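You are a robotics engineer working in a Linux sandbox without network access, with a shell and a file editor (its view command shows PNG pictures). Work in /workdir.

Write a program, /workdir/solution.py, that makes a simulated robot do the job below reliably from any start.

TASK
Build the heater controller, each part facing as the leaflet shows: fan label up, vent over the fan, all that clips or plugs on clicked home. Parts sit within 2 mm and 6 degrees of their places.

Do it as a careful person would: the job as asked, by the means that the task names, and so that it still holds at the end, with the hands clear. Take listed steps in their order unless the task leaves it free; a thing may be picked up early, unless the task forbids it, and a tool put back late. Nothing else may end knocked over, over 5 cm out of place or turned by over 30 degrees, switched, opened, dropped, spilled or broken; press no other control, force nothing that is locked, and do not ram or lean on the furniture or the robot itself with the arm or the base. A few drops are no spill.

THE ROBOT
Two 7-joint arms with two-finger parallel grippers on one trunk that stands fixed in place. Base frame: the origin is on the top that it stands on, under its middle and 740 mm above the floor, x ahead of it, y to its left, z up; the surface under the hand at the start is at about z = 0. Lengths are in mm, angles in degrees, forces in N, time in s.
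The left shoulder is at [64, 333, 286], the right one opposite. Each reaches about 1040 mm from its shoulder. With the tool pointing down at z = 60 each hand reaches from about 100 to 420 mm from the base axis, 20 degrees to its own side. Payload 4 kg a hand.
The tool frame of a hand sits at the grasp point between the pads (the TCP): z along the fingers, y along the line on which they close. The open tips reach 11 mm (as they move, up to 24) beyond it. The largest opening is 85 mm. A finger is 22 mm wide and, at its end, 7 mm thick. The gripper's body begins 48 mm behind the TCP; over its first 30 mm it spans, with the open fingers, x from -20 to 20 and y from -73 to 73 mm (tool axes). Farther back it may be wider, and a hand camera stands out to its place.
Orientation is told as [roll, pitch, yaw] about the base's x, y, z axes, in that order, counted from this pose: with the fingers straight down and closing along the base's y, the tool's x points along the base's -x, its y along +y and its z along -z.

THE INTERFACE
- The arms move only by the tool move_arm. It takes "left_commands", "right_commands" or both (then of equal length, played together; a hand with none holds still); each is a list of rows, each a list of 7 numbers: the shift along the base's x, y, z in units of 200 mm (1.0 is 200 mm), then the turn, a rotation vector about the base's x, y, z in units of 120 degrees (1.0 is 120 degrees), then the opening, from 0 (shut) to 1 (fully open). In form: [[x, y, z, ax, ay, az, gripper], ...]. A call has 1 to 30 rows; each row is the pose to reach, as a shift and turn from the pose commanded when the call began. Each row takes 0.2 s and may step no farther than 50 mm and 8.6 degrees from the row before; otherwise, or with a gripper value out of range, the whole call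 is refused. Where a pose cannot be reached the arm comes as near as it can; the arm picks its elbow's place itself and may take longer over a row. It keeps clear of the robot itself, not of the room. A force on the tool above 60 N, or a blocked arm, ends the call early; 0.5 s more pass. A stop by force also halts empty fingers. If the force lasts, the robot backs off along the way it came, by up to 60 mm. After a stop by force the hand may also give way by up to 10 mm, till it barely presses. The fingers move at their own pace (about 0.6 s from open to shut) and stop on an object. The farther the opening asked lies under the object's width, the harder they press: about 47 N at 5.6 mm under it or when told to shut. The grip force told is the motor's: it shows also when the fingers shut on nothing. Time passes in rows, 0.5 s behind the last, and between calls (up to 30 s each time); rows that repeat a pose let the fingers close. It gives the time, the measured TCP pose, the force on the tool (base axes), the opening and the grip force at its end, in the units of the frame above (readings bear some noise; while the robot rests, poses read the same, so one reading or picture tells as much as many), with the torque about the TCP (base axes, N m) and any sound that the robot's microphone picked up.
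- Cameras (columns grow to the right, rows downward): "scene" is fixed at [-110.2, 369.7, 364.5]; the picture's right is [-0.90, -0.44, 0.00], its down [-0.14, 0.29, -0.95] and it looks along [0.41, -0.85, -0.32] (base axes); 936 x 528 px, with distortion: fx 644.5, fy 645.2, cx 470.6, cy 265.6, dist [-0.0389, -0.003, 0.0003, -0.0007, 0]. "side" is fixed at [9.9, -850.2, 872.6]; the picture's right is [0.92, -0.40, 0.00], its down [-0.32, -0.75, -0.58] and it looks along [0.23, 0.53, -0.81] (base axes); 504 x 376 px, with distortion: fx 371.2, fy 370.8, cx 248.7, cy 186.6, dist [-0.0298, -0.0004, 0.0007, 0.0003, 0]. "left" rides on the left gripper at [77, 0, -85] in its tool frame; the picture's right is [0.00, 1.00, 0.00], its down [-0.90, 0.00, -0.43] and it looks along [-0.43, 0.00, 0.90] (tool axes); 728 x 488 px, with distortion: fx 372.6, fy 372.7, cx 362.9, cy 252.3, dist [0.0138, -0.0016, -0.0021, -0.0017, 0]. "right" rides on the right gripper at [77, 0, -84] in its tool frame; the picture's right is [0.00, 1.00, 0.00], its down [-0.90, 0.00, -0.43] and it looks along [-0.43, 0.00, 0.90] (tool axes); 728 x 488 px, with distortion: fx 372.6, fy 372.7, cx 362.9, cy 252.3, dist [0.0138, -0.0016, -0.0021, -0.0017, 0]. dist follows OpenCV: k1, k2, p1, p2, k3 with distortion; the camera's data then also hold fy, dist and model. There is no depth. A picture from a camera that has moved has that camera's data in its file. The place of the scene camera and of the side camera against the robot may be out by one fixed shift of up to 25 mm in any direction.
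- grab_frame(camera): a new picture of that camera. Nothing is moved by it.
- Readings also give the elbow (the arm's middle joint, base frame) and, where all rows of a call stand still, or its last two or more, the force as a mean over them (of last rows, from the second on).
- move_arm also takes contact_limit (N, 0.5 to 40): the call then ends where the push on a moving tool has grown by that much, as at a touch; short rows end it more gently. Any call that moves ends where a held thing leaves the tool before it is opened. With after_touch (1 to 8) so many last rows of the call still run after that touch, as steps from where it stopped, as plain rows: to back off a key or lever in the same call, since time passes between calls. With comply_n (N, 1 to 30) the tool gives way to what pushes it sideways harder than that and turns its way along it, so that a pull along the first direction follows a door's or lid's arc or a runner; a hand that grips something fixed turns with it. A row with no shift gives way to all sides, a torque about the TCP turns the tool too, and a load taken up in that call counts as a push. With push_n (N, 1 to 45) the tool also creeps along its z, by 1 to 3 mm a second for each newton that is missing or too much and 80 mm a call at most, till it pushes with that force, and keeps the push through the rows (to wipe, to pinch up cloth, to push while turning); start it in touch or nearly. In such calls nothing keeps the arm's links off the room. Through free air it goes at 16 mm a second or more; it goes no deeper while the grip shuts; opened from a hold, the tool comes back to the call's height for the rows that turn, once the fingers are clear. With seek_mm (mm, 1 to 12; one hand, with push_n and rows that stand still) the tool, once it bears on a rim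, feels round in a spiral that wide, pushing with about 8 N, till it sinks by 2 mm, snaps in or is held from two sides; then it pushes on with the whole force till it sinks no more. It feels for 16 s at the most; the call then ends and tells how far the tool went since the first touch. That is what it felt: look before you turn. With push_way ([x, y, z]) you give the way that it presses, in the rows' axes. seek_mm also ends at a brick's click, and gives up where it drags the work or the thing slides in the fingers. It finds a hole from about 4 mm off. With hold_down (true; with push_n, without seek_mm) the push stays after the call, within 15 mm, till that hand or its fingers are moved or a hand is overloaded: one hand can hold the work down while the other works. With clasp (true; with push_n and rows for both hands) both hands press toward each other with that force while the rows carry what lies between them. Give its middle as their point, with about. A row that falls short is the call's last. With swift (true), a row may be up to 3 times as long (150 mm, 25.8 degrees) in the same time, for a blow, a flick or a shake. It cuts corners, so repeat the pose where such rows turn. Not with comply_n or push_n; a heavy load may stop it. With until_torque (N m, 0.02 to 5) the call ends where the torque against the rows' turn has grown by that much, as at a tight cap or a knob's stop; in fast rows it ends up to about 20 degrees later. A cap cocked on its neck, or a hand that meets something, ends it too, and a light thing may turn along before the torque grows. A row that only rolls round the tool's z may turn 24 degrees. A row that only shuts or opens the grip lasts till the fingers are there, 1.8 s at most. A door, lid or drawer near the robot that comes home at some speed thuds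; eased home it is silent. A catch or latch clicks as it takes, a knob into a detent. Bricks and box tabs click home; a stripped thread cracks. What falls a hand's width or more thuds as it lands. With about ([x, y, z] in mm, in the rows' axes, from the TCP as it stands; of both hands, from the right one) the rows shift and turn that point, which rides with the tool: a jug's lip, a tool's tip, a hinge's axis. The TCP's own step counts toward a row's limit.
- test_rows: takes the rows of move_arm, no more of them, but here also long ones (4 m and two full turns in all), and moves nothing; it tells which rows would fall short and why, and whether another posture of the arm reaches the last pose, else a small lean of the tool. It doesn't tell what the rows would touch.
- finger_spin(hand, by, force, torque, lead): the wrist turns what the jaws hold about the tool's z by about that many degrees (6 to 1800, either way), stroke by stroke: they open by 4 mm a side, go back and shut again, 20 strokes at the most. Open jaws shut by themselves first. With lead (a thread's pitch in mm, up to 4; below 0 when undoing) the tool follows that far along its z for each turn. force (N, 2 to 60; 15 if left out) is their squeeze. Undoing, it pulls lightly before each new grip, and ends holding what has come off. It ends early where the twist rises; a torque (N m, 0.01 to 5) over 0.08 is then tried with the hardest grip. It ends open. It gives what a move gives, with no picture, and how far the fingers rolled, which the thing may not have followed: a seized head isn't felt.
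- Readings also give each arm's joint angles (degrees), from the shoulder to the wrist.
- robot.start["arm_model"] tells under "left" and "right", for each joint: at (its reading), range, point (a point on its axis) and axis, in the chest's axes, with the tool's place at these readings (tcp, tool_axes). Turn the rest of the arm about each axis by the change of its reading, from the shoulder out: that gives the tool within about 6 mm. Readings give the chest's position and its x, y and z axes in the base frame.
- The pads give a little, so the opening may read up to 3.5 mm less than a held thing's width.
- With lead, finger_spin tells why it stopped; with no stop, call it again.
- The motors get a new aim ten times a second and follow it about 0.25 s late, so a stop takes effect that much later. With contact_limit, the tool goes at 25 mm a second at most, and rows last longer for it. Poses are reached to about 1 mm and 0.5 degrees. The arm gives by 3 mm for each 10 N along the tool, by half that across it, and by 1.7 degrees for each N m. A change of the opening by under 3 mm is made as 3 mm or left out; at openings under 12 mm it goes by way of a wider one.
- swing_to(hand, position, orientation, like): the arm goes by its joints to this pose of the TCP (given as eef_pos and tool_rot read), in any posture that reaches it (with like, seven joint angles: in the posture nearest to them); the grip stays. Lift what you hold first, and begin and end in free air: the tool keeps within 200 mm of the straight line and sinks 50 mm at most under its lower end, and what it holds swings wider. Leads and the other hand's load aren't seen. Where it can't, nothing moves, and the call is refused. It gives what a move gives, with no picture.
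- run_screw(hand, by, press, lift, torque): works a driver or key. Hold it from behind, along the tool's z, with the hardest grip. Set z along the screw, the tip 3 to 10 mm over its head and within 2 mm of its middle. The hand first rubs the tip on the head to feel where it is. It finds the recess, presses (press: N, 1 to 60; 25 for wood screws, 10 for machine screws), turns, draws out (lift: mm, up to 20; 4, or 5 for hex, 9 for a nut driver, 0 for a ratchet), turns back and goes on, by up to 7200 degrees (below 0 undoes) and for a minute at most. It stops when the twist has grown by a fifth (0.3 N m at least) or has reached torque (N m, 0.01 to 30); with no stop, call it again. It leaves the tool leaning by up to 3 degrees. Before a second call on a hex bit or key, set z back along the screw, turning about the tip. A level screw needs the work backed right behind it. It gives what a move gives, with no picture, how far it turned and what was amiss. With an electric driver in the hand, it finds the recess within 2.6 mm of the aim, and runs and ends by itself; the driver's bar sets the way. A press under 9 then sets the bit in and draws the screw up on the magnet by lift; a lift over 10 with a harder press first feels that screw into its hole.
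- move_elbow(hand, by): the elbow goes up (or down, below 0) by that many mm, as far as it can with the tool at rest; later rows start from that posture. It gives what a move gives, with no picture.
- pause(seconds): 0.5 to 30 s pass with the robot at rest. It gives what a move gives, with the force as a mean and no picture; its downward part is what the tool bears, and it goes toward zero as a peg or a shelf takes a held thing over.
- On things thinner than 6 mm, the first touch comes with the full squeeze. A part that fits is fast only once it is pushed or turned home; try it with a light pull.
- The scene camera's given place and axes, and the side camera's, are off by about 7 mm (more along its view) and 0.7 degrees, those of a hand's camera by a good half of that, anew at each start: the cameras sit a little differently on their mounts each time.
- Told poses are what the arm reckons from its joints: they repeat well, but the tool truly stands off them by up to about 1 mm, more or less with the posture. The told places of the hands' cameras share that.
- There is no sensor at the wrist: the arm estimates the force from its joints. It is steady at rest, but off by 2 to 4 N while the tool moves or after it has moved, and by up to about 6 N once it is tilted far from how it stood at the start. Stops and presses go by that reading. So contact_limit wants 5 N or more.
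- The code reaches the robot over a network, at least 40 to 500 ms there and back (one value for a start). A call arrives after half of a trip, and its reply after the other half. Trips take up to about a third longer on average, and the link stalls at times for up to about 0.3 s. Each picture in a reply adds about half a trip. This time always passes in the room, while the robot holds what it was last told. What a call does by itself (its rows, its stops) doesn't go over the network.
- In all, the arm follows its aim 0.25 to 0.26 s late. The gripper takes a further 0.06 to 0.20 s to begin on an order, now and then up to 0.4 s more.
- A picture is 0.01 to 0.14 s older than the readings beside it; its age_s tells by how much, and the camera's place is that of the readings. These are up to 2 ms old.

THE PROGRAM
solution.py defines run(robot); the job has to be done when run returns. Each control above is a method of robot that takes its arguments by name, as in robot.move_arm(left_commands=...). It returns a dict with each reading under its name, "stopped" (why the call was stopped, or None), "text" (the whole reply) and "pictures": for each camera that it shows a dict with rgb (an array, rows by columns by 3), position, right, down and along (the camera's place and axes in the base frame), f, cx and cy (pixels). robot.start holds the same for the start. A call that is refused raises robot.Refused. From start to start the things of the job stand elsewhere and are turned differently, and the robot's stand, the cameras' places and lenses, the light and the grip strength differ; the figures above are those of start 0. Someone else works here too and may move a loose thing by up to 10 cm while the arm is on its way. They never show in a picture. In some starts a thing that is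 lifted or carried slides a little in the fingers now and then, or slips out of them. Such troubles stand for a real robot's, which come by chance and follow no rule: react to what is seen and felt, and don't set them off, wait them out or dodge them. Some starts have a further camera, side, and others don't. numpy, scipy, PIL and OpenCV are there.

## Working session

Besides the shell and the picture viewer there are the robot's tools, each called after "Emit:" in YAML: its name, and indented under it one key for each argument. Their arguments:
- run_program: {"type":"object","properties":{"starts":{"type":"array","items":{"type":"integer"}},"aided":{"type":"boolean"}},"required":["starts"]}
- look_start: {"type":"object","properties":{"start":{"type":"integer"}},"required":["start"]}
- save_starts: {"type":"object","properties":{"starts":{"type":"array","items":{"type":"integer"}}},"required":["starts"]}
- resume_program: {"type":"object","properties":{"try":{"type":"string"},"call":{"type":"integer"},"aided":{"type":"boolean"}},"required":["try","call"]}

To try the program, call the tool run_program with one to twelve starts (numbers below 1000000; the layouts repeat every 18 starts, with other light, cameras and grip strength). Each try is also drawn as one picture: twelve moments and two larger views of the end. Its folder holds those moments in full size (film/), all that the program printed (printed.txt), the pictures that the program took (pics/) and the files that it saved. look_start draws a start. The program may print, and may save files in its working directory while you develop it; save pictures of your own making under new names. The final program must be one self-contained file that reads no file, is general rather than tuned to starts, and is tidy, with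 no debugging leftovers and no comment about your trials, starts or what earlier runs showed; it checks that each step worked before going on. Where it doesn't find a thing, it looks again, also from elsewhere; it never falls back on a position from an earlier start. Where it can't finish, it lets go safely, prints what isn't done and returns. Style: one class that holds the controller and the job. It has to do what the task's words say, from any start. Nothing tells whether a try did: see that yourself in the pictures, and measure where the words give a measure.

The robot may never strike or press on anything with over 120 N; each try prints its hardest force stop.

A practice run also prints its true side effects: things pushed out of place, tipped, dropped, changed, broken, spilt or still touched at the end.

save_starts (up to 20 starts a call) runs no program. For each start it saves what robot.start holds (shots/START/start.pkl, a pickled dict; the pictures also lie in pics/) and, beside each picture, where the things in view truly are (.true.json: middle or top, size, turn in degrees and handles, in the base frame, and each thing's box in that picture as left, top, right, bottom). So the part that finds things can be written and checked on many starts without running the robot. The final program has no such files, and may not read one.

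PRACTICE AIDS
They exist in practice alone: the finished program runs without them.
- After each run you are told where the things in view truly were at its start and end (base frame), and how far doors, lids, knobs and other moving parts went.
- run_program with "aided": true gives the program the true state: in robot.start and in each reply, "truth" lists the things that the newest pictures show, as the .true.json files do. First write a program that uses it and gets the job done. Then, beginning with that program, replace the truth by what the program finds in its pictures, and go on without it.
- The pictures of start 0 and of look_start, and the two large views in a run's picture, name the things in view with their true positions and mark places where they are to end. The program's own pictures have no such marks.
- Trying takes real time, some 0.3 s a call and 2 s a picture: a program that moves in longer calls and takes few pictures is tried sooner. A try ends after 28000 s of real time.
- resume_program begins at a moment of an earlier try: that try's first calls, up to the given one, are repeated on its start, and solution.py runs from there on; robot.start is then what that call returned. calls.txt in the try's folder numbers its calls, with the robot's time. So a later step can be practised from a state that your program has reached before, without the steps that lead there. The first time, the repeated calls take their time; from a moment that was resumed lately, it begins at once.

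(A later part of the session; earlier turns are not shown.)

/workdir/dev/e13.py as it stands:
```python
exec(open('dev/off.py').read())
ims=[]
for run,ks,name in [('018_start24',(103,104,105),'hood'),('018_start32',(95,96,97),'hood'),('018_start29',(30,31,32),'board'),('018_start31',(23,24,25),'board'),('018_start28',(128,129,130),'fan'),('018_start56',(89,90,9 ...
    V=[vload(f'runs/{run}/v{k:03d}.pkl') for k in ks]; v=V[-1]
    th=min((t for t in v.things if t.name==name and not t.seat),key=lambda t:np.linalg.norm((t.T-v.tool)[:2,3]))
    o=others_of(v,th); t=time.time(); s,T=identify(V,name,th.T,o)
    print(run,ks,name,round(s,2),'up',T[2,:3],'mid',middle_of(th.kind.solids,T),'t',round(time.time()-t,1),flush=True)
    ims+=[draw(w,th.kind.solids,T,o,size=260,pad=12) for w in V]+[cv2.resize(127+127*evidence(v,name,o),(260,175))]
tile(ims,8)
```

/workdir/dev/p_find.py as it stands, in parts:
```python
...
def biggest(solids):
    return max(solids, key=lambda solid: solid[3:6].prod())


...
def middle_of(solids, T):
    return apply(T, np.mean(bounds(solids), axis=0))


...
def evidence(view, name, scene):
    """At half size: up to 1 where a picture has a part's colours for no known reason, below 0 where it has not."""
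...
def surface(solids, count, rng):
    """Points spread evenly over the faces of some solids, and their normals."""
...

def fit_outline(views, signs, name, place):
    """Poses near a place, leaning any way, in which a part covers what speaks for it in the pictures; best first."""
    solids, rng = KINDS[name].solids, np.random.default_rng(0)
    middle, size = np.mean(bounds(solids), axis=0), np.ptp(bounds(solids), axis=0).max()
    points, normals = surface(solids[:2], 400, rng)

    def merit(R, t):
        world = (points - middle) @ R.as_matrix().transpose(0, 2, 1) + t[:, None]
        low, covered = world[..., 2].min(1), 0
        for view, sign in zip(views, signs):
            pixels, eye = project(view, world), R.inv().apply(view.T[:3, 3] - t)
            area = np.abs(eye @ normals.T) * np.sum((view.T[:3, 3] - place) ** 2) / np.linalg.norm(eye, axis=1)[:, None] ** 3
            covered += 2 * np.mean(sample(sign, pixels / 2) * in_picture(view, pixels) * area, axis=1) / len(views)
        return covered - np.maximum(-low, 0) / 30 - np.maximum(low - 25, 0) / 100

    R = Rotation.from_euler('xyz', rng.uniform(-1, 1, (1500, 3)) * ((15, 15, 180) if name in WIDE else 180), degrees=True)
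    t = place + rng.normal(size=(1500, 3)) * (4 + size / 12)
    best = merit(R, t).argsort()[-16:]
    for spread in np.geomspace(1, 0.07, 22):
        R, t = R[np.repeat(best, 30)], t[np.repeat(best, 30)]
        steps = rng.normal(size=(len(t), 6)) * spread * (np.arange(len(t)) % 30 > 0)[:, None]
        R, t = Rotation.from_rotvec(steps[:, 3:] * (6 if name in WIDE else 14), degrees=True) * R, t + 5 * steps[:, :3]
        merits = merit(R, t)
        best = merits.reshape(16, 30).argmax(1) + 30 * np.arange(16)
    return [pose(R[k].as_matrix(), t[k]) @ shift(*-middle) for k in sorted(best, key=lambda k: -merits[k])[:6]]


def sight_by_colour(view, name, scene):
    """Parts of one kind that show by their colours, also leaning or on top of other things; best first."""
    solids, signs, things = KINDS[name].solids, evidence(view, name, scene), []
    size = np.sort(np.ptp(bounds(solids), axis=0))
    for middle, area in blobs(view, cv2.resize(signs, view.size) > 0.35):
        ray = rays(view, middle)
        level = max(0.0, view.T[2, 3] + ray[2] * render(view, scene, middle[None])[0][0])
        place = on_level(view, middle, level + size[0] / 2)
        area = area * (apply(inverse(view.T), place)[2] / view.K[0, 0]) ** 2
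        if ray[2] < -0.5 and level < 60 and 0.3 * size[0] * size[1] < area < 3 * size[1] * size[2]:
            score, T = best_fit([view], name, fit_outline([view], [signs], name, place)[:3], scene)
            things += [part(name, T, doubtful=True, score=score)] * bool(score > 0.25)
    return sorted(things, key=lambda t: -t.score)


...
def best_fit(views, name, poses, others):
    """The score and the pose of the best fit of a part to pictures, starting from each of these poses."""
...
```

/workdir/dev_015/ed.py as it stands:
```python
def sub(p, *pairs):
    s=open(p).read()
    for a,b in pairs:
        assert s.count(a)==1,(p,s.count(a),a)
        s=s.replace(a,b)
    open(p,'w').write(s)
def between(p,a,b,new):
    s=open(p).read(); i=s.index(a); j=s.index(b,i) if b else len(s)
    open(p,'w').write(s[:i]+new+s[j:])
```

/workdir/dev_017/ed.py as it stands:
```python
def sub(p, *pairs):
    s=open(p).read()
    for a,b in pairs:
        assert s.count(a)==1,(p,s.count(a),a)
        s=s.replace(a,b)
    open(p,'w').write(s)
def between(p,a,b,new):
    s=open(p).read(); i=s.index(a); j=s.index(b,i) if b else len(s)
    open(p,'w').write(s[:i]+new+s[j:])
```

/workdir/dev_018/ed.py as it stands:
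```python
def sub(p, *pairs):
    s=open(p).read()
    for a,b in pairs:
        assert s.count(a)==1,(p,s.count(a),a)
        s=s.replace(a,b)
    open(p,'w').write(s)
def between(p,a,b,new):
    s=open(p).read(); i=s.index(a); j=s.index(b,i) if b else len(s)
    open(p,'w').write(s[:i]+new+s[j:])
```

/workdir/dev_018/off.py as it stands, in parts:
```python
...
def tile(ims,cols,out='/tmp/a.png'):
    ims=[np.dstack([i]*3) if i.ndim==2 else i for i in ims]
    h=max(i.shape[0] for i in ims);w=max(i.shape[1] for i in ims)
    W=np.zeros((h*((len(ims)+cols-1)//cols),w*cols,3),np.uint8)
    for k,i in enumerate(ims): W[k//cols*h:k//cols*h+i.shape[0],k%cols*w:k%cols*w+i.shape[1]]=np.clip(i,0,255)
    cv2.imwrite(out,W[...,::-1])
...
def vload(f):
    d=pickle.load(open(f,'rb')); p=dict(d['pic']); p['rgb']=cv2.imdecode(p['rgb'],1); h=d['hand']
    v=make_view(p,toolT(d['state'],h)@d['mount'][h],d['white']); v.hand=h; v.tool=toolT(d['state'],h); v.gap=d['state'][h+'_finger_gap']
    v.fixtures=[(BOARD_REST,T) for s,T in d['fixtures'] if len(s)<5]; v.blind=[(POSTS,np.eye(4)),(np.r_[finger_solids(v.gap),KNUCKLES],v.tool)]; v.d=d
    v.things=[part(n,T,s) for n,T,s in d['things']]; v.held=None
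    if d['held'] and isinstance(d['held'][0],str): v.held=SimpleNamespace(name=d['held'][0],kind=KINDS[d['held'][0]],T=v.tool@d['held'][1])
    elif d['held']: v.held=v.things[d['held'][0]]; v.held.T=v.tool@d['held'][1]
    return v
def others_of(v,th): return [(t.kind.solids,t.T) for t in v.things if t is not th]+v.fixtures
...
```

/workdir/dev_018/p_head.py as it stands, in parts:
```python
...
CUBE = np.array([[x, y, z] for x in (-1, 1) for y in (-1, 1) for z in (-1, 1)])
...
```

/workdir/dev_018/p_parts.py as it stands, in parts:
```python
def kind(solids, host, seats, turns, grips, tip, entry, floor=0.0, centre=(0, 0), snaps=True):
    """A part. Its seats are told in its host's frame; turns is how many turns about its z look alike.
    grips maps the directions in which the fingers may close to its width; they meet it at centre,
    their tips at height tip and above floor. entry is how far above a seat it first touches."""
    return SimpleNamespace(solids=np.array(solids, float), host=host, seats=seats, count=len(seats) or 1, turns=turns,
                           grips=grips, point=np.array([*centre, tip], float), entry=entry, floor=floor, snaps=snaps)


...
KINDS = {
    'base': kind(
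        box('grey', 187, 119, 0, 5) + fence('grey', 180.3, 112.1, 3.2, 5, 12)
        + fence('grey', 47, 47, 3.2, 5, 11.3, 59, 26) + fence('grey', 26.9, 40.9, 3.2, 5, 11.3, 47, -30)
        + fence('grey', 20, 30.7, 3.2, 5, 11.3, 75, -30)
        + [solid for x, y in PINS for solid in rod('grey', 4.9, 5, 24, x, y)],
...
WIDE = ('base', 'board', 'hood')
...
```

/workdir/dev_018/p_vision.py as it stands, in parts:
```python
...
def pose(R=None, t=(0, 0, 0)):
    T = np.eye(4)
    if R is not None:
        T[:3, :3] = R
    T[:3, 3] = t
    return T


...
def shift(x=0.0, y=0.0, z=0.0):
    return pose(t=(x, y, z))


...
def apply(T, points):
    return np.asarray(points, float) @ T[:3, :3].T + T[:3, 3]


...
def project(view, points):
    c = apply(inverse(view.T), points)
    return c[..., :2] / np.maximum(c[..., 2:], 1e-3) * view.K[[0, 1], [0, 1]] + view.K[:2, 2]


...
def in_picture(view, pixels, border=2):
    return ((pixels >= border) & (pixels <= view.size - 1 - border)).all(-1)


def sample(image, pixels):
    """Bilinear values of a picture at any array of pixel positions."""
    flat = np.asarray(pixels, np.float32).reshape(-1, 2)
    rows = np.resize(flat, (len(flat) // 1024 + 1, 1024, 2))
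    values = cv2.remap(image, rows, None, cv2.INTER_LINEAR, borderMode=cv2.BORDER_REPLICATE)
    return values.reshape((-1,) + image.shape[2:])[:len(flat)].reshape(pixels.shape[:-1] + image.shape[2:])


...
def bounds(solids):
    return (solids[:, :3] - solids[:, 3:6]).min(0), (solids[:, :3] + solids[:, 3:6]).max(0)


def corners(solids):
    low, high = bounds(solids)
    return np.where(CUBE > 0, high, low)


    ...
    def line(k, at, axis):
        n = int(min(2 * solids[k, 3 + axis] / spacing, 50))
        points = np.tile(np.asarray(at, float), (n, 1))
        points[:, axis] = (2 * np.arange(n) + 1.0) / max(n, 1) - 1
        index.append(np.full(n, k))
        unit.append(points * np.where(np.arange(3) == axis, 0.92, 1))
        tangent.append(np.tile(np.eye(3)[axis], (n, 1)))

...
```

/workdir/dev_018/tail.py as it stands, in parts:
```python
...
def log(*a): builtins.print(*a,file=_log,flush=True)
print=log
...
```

View /tmp/a.png

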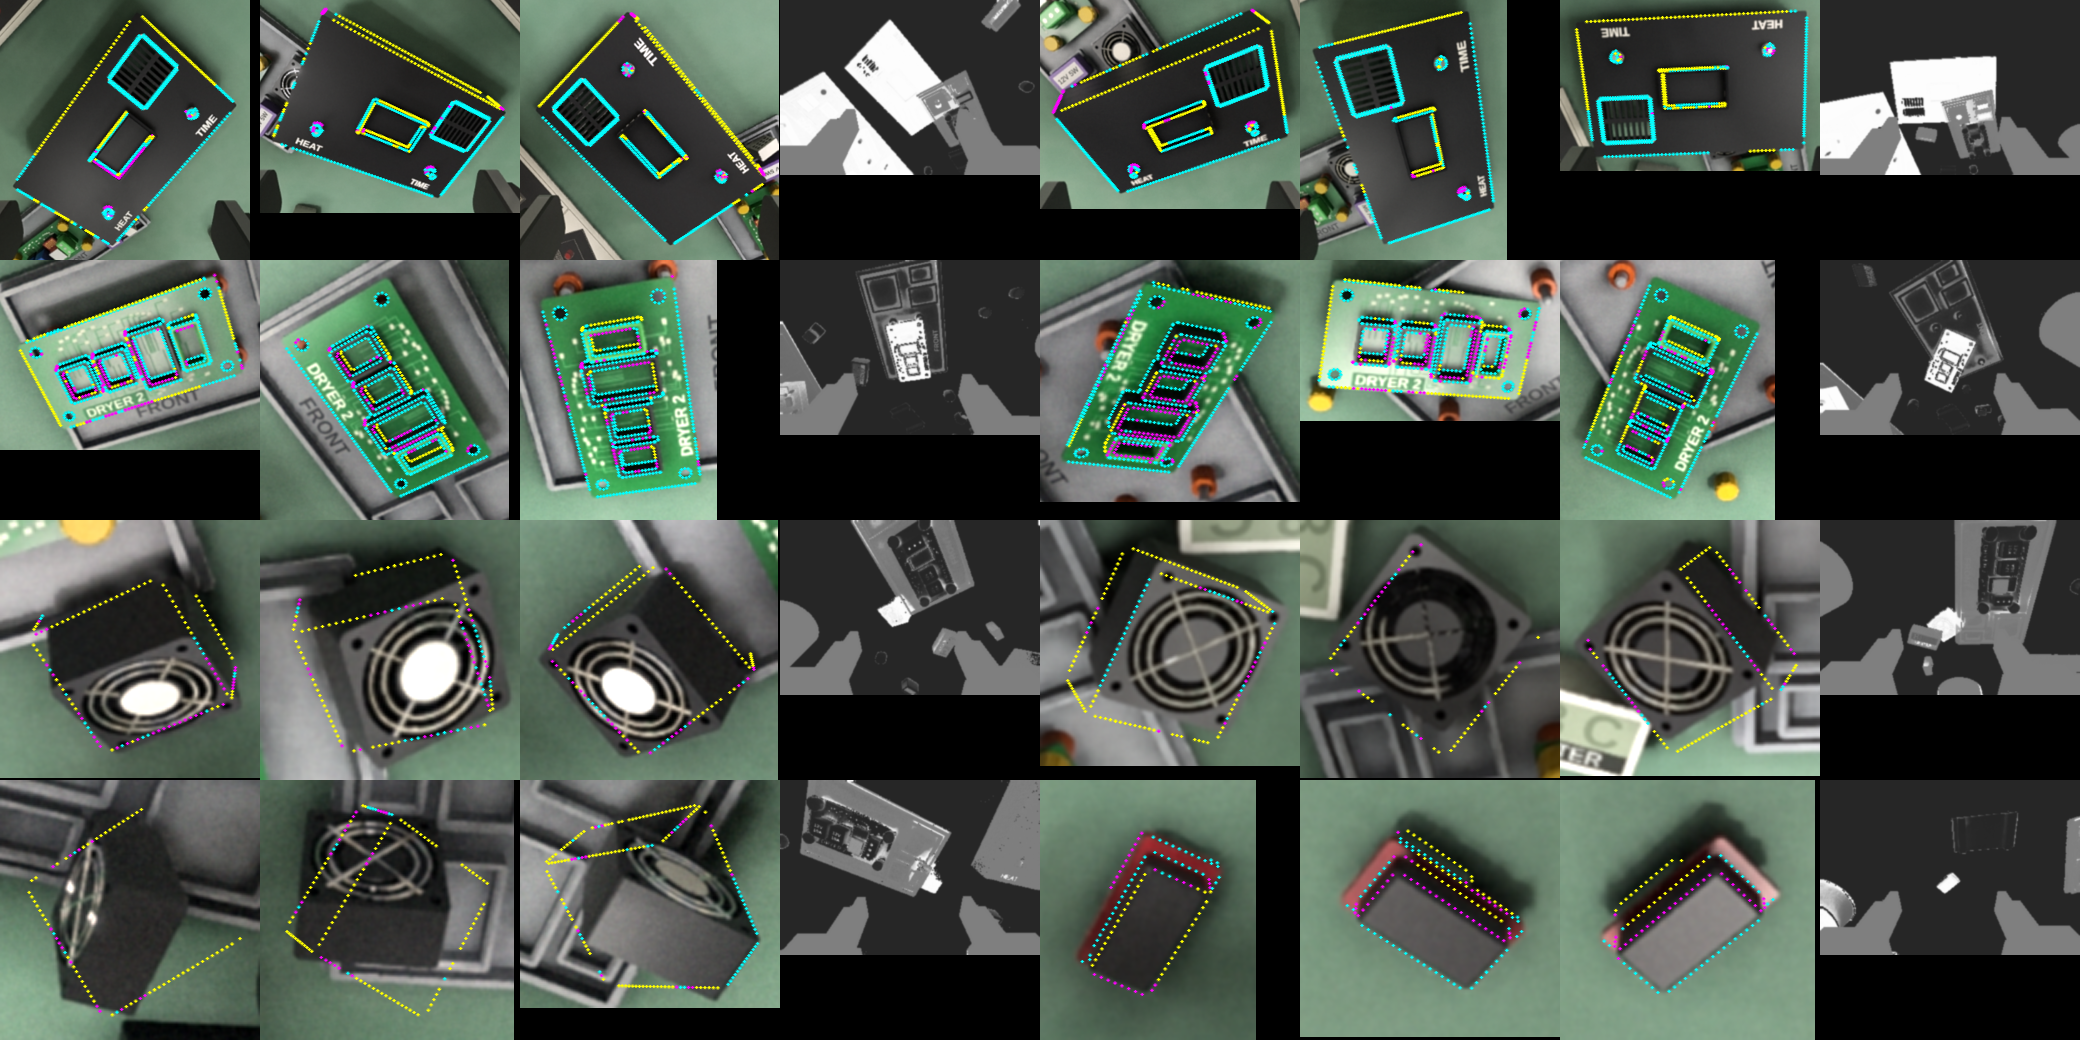

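```bash
cd /workdir && cat > dev/e14.py <<'EOF'
exec(open('dev/off.py').read())
def wire(v,im,solids,T,col,s,lo):
    c=(project(v,apply(T,corners(solids)))-lo)*s
    for i in range(8):
        for j in range(i):
            if (CUBE[i]!=CUBE[j]).sum()==1: cv2.line(im,tuple(c[i].astype(int)),tuple(c[j].astype(int)),col,1,cv2.LINE_AA)
ims=[]
for run,ks,name in [('018_start28',(128,129,130),'fan'),('018_start56',(89,90,91),'fan'),('018_start35',(90,91,92),'fan')]:
    V=[vload(f'runs/{run}/v{k:03d}.pkl') for k in ks]; v=V[-1]
    th=min((t for t in v.things if t.name==name and not t.seat),key=lambda t:np.linalg.norm((t.T-v.tool)[:2,3]))
    o=others_of(v,th); S=[evidence(w,name,o) for w in V]; place=middle_of(th.kind.solids,th.T)
    P=fit_outline(V,S,name,place)
    for T in P: print(run,T[2,:3],middle_of(th.kind.solids,T),[round(x,2) if np.isscalar(x) else x[2,:3] for x in best_fit(V,name,[T],o)])
    for w,sg in zip(V,S):
        c=project(w,place); lo=np.clip(c-90,0,w.size-180).astype(int)
        for src in (w.rgb,np.dstack([cv2.resize(127+127*sg,w.size)]*3)):
            im=cv2.resize(np.clip(src[lo[1]:lo[1]+180,lo[0]:lo[0]+180],0,255).astype(np.uint8),None,fx=1.8,fy=1.8)
            for T,col in zip(P[:1],((255,0,0),(0,255,0))): wire(w,im,th.kind.solids,T,col,1.8,lo)
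            ims.append(im)
tile(ims,6)
EOF
python3 dev/e14.py
```

```text
018_start28 [-0.18  0.24  0.95] [ 253.73 -398.41   19.4 ] [np.float64(0.24), array([-0.38,  0.13,  0.91])]
018_start28 [-0.42 -0.32 -0.85] [ 254.95 -396.26   22.99] [np.float64(0.24), array([-0.42, -0.32, -0.85])]
018_start28 [-0.33 -0.34 -0.88] [ 253.73 -396.99   22.21] [np.float64(0.25), array([-0.33, -0.34, -0.88])]
018_start28 [ 0.29  0.21 -0.93] [ 253.34 -397.27   20.66] [np.float64(0.27), array([ 0.29,  0.21, -0.93])]
018_start28 [ 0.09 -0.09 -0.99] [ 253.71 -396.62   19.16] [np.float64(0.3), array([ 0.1 , -0.06, -0.99])]
018_start28 [ 0.08 -0.1  -0.99] [ 254.03 -396.65   19.42] [np.float64(0.3), array([ 0.1 , -0.05, -0.99])]
018_start56 [-0.08 -0.19 -0.98] [127.36 141.66  21.54] [np.float64(0.31), array([-0.24, -0.31, -0.92])]
018_start56 [-0.08 -0.21 -0.98] [127.73 141.87  21.33] [np.float64(0.3), array([-0.26, -0.31, -0.91])]
018_start56 [-0.05 -0.26 -0.96] [127.99 142.33  22.13] [np.float64(0.28), array([-0.01, -0.4 , -0.92])]
018_start56 [ 0.13 -0.28  0.95] [127.53 142.31  21.35] [np.float64(0.27), array([ 0.2 , -0.43,  0.88])]
018_start56 [ 0.12 -0.28  0.95] [127.57 142.32  21.2 ] [np.float64(0.28), array([ 0.18, -0.46,  0.87])]
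018_start56 [ 0.12 -0.25  0.96] [127.66 142.11  21.28] [np.float64(0.25), array([ 0.16, -0.3 ,  0.94])]
018_start35 [-0.17 -0.11  0.98] [254.25  82.48  38.04] [np.float64(0.21), array([-0.3 , -0.04,  0.95])]
018_start35 [-0.09 -0.1   0.99] [255.37  78.43  36.12] [np.float64(0.21), array([-0.21, -0.08,  0.97])]
018_start35 [ 0.36 -0.28  0.89] [254.    84.21  36.98] [np.float64(0.21), array([ 0.36, -0.28,  0.89])]
018_start35 [-0.23  0.16  0.96] [251.25  74.76  31.17] [np.float64(0.22), array([-0.27,  0.11,  0.96])]
018_start35 [-0.18  0.1   0.98] [250.9   74.76  30.79] [np.float64(0.21), array([-0.18,  0.1 ,  0.98])]
018_start35 [-0.17  0.51 -0.84] [253.75  85.24  39.05] [np.float64(0.24), array([-0.2 ,  0.64, -0.74])]
```

View /tmp/a.png

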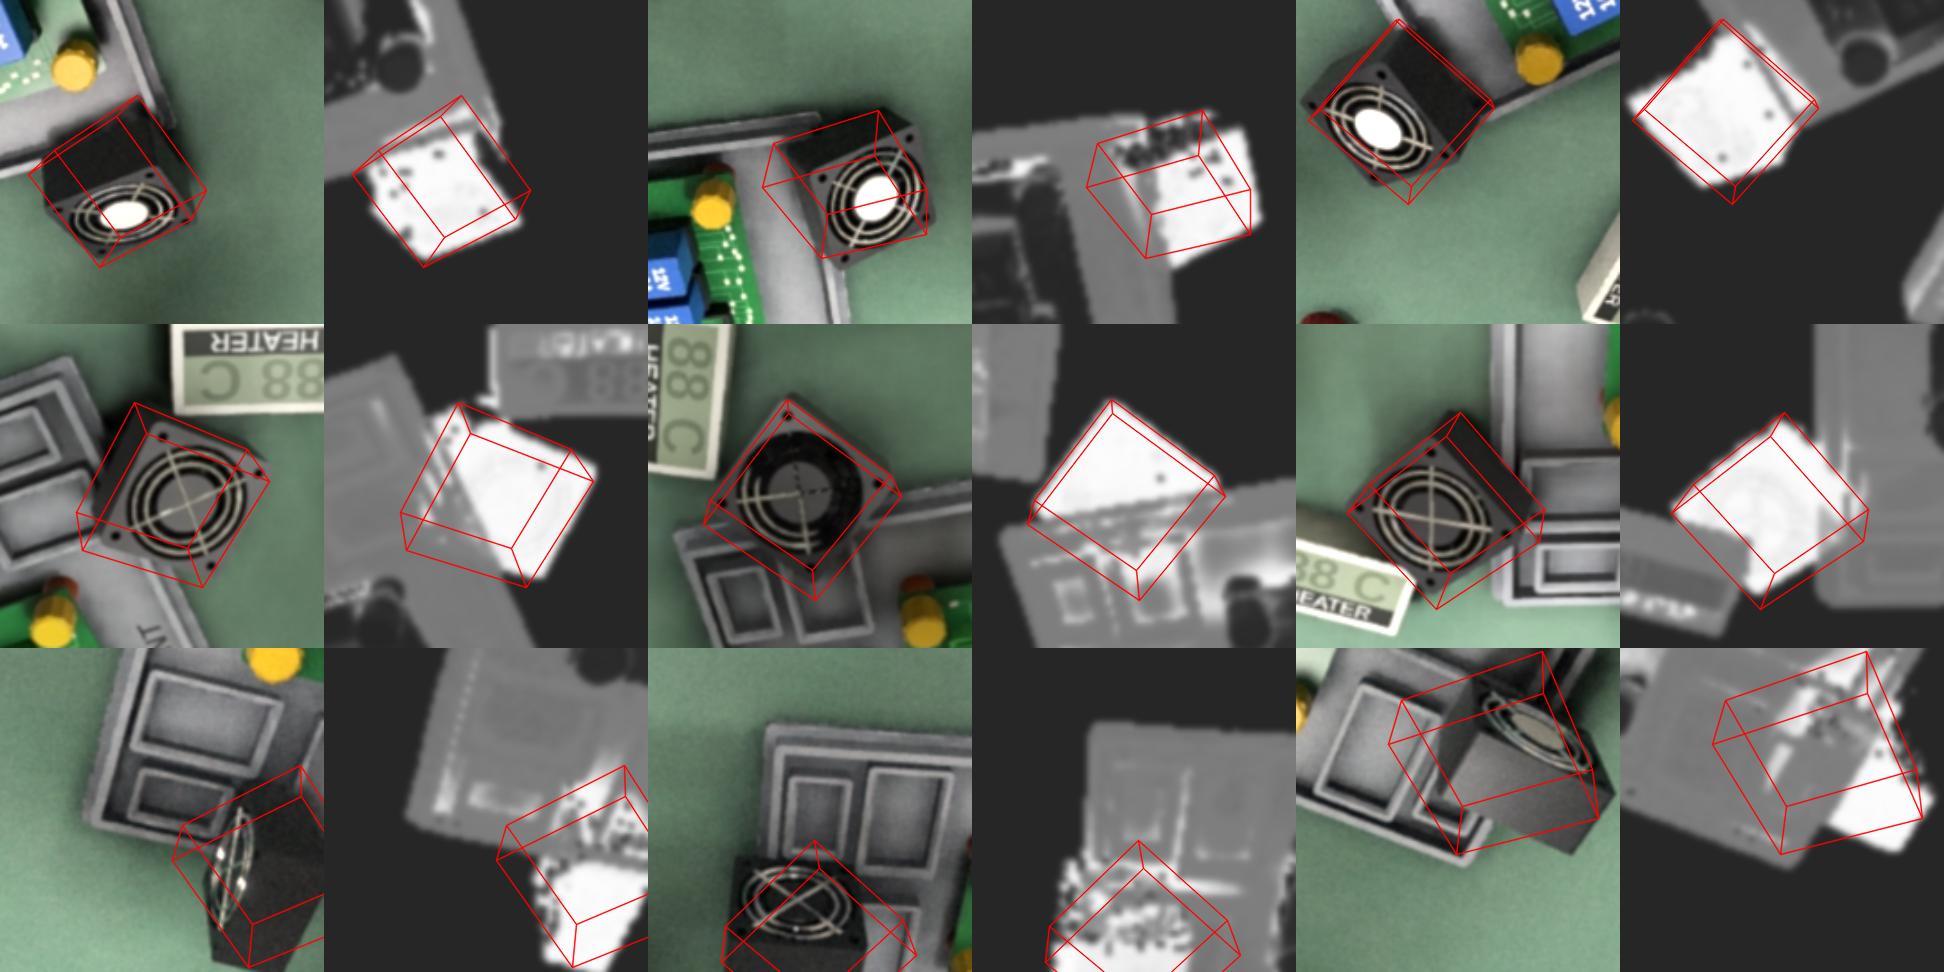

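```bash
cd /workdir && cat > /tmp/p.py <<'EOF'
exec(open('dev/ed.py').read())
between('dev/p_find.py','def fit_outline(','def sight_by_colour(','''def edge_contrast(view, solid, R, t, reach):
    """For many poses of a box: how much the brightness changes across those of its edges that face a camera."""
    unit = np.array([np.roll((along, a, b), k) for k in range(3) for a, b in product((1, -1), repeat=2)
                     for along in (-0.75, -0.25, 0.25, 0.75)])
    points, faces = solid[:3] + unit * solid[3:6], np.abs(unit) == 1
    at, ahead = (project(view, (points + step * ~faces) @ R.as_matrix().transpose(0, 2, 1) + t[:, None]) for step in (0, 1))
    normal = (ahead - at)[..., ::-1] * [1, -1] / np.linalg.norm(ahead - at, axis=2, keepdims=True)
    shown = ((R.inv().apply(view.T[:3, 3] - t)[:, None] - points) * unit * faces > 0).any(2)
    step = np.abs(np.diff([np.log(sample(view.rgb, at + side * reach * normal).clip(0) + 20) for side in (1, -1)], axis=0)[0])
    return np.sum(np.minimum(step.max(2) / 0.3, 1) * in_picture(view, at) * shown, axis=1) / shown.sum(1)


def fit_outline(views, signs, name, place):
    """Poses near a place, leaning any way, in which a part covers what speaks for it in the pictures; best first."""
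    solids, rng = KINDS[name].solids, np.random.default_rng(0)
    middle, size = np.mean(bounds(solids), axis=0), np.ptp(bounds(solids), axis=0).max()
    solids = solids - np.r_[middle, np.zeros(5)]
    points, normals = surface(solids[:2], 300, rng)

    def merit(R, t, reach):
        world = points @ R.as_matrix().transpose(0, 2, 1) + t[:, None]
        low, covered = world[..., 2].min(1), 0
        for view, sign in zip(views, signs):
            pixels, eye = project(view, world), R.inv().apply(view.T[:3, 3] - t)
            area = np.abs(eye @ normals.T) * np.sum((view.T[:3, 3] - place) ** 2) / np.linalg.norm(eye, axis=1)[:, None] ** 3
            covered += 2 * np.mean(sample(sign, pixels / 2) * in_picture(view, pixels) * area, axis=1)
            covered += 0 if solids[0, 6] else edge_contrast(view, biggest(solids), R, t, reach)
        return covered / len(views) - np.maximum(-low, 0) / 30 - np.maximum(low - 25, 0) / 100

    R = Rotation.from_euler('xyz', rng.uniform(-1, 1, (3000, 3)) * ((15, 15, 180) if name in WIDE else 180), degrees=True)
    t = place + rng.normal(size=(3000, 3)) * (4 + size / 12)
    best = merit(R, t, 6).argsort()[-32:]
    for spread in np.geomspace(1, 0.07, 22):
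        R, t = R[np.repeat(best, 20)], t[np.repeat(best, 20)]
        steps = rng.normal(size=(len(t), 6)) * spread * (np.arange(len(t)) % 20 > 0)[:, None]
        R, t = Rotation.from_rotvec(steps[:, 3:] * (6 if name in WIDE else 14), degrees=True) * R, t + 5 * steps[:, :3]
        merits = merit(R, t, 1.5 + 4.5 * spread)
        best = merits.reshape(-1, 20).argmax(1) + np.arange(0, len(t), 20)
    if DEBUG: print(np.sort(merits[best])[::-1][:12])
    return [pose(R[k].as_matrix(), t[k]) @ shift(*-middle) for k in sorted(best, key=lambda k: -merits[k])[:6]]


''')
EOF
python3 /tmp/p.py && sed -i '1a DEBUG=1' dev/e14.py && time python3 dev/e14.py
```

```text
[1.48 1.48 1.48 1.44 1.44 1.42 1.42 1.41 1.41 1.41 1.41 1.39]
018_start28 [ 0.41 -0.04 -0.91] [ 250.13 -397.69   17.97] [np.float64(0.5), array([ 0.41, -0.  , -0.91])]
018_start28 [ 0.04 -0.23  0.97] [ 251.33 -396.69   16.94] [np.float64(0.57), array([ 0.  , -0.41,  0.91])]
018_start28 [-0.03  0.37 -0.93] [ 248.78 -397.24   16.96] [np.float64(0.5), array([ 0.  ,  0.41, -0.91])]
018_start28 [ 0.25 -0.04 -0.97] [ 251.2  -396.58   16.3 ] [np.float64(0.3), array([ 0.25, -0.04, -0.97])]
018_start28 [ 0.23 -0.05  0.97] [ 251.73 -395.92   14.71] [np.float64(0.33), array([ 0.23, -0.05,  0.97])]
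018_start28 [ 0.04 -0.04  1.  ] [ 251.03 -395.97   14.16] [np.float64(0.34), array([ 0.04, -0.04,  1.  ])]
[1.69 1.68 1.68 1.67 1.66 1.66 1.65 1.65 1.65 1.64 1.64 1.64]
018_start56 [-0.19 -0.18  0.97] [125.79 143.21  17.22] [np.float64(0.38), array([-0.18, -0.2 ,  0.96])]
018_start56 [-0.12 -0.46 -0.88] [126.69 142.86  19.26] [np.float64(0.29), array([-0.12, -0.46, -0.88])]
018_start56 [-0.23 -0.2   0.95] [125.73 143.81  16.96] [np.float64(0.38), array([-0.18, -0.2 ,  0.96])]
018_start56 [-0.22  0.18  0.96] [125.67 143.44  17.13] [np.float64(0.38), array([-0.2 ,  0.18,  0.96])]
018_start56 [-0.22  0.16  0.96] [125.78 143.34  16.62] [np.float64(0.38), array([-0.2 ,  0.18,  0.96])]
018_start56 [ 0.11 -0.43  0.89] [126.89 143.55  19.79] [np.float64(0.29), array([ 0.11, -0.43,  0.89])]
[1.29 1.14 1.13 1.13 1.13 1.13 1.12 1.1  1.1  1.1  1.1  1.1 ]
018_start35 [-1.   -0.02  0.01] [248.83  77.75  30.96] [np.float64(0.56), array([-1.  , -0.02,  0.01])]
018_start35 [ 0.18 -0.27  0.94] [251.64  81.29  37.46] [np.float64(0.22), array([ 0.24, -0.38,  0.9 ])]
018_start35 [ 0.7  -0.08  0.71] [251.57  82.11  39.74] [np.float64(0.24), array([ 0.78, -0.09,  0.62])]
018_start35 [ 0.3   0.32 -0.9 ] [251.88  83.2   40.13] [np.float64(0.28), array([ 0.32,  0.46, -0.83])]
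018_start35 [ 0.55 -0.3   0.78] [251.3   81.13  32.79] [np.float64(0.28), array([ 0.63, -0.4 ,  0.66])]
018_start35 [ 0.01 -0.99 -0.15] [249.71  77.18  31.62] [np.float64(0.56), array([-0.02, -1.  ,  0.01])]
real	0m8.966s
user	0m14.406s
sys	0m0.288s
```

View /tmp/a.png

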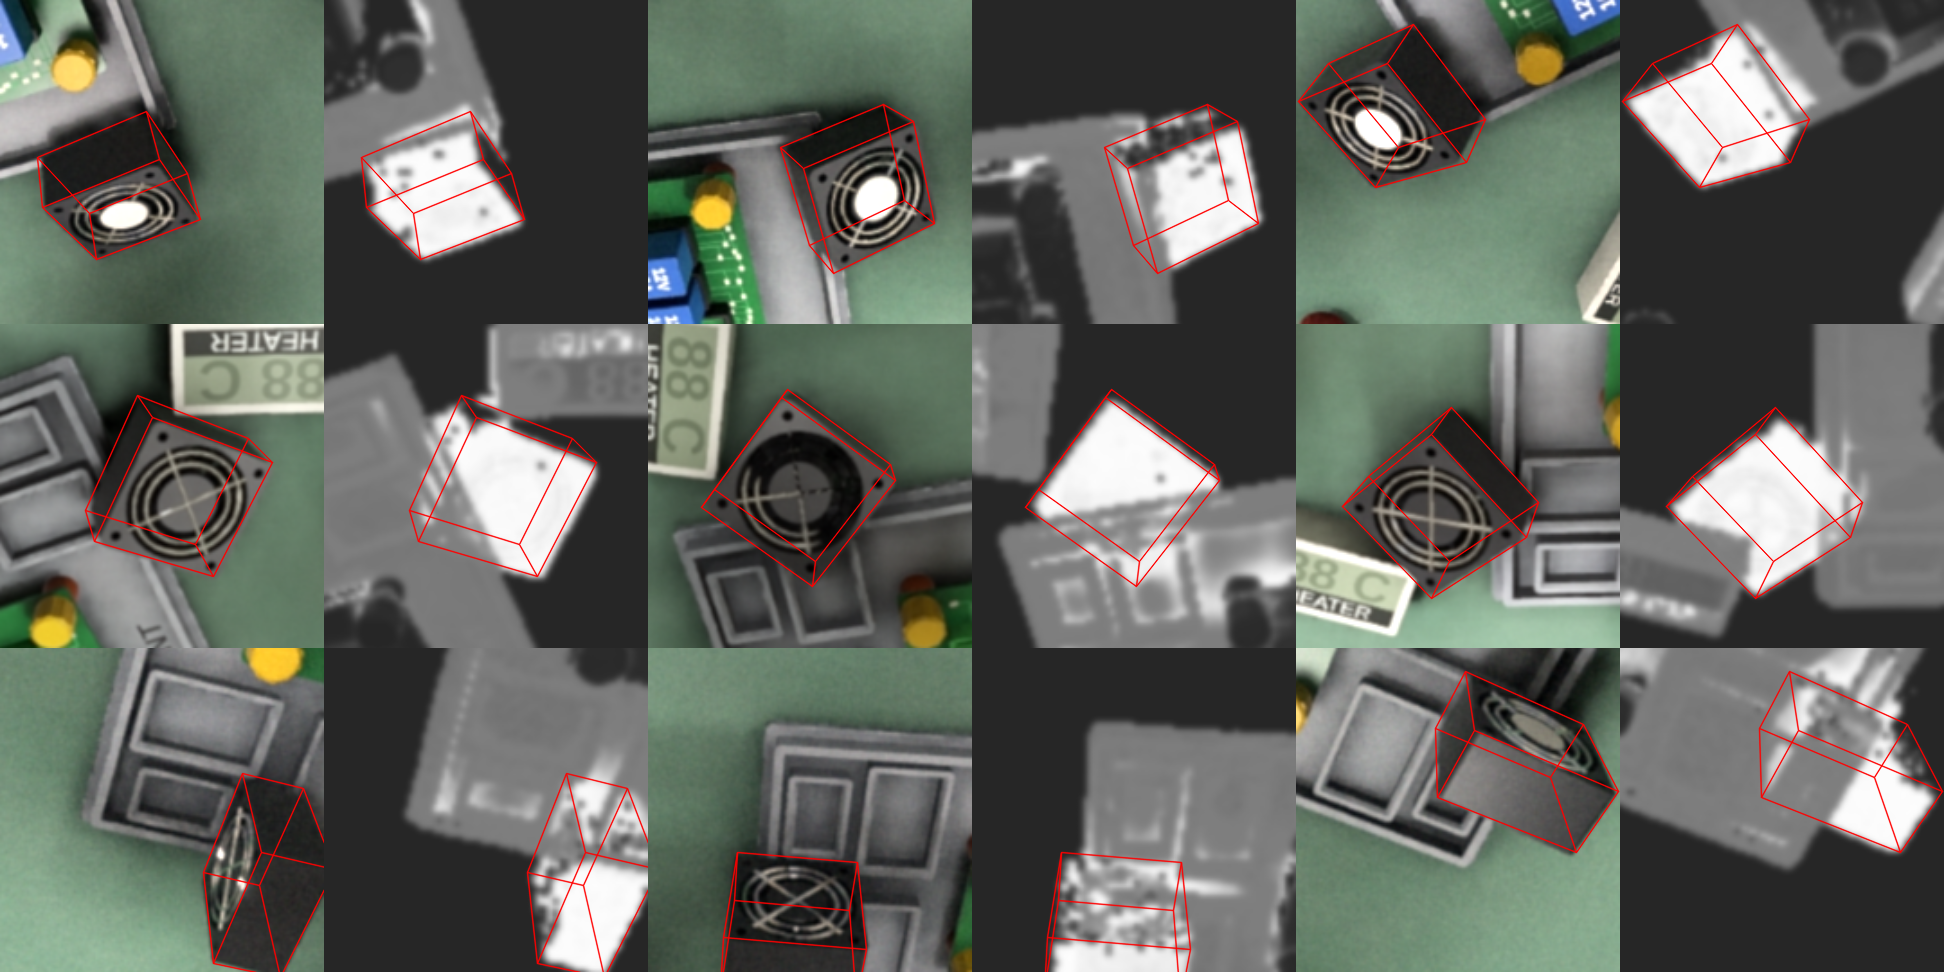

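```bash
cd /workdir && sed -i '/if DEBUG: print/d' dev/p_find.py && time python3 dev/e13.py
```

```text
018_start24 (103, 104, 105) hood 0.62 up [-0.13  0.    0.99] mid [ 387.36 -554.11   37.9 ] t 6.6
018_start32 (95, 96, 97) hood 0.64 up [-0.    0.22  0.97] mid [ 379.73 -552.12   38.74] t 7.5
018_start29 (30, 31, 32) board 0.56 up [0.   0.02 1.  ] mid [ 329.36 -355.95   28.99] t 9.6
018_start31 (23, 24, 25) board 0.45 up [-0.12 -0.23  0.97] mid [ 268.64 -378.97   21.36] t 8.1
018_start28 (128, 129, 130) fan 0.57 up [-0.    0.41  0.91] mid [ 249.18 -397.12   17.21] t 6.0
018_start56 (89, 90, 91) fan 0.46 up [-0.18  0.2  -0.96] mid [126.28 143.88  17.16] t 6.2
018_start35 (90, 91, 92) fan 0.58 up [-1.    0.02 -0.01] mid [248.51  77.63  30.96] t 5.9
018_start28 (70, 71, 72) radio 0.49 up [ 0.  0. -1.] mid [354.08 -63.09   8.5 ] t 12.9
real	1m5.575s
user	1m22.126s
sys	0m0.607s
```

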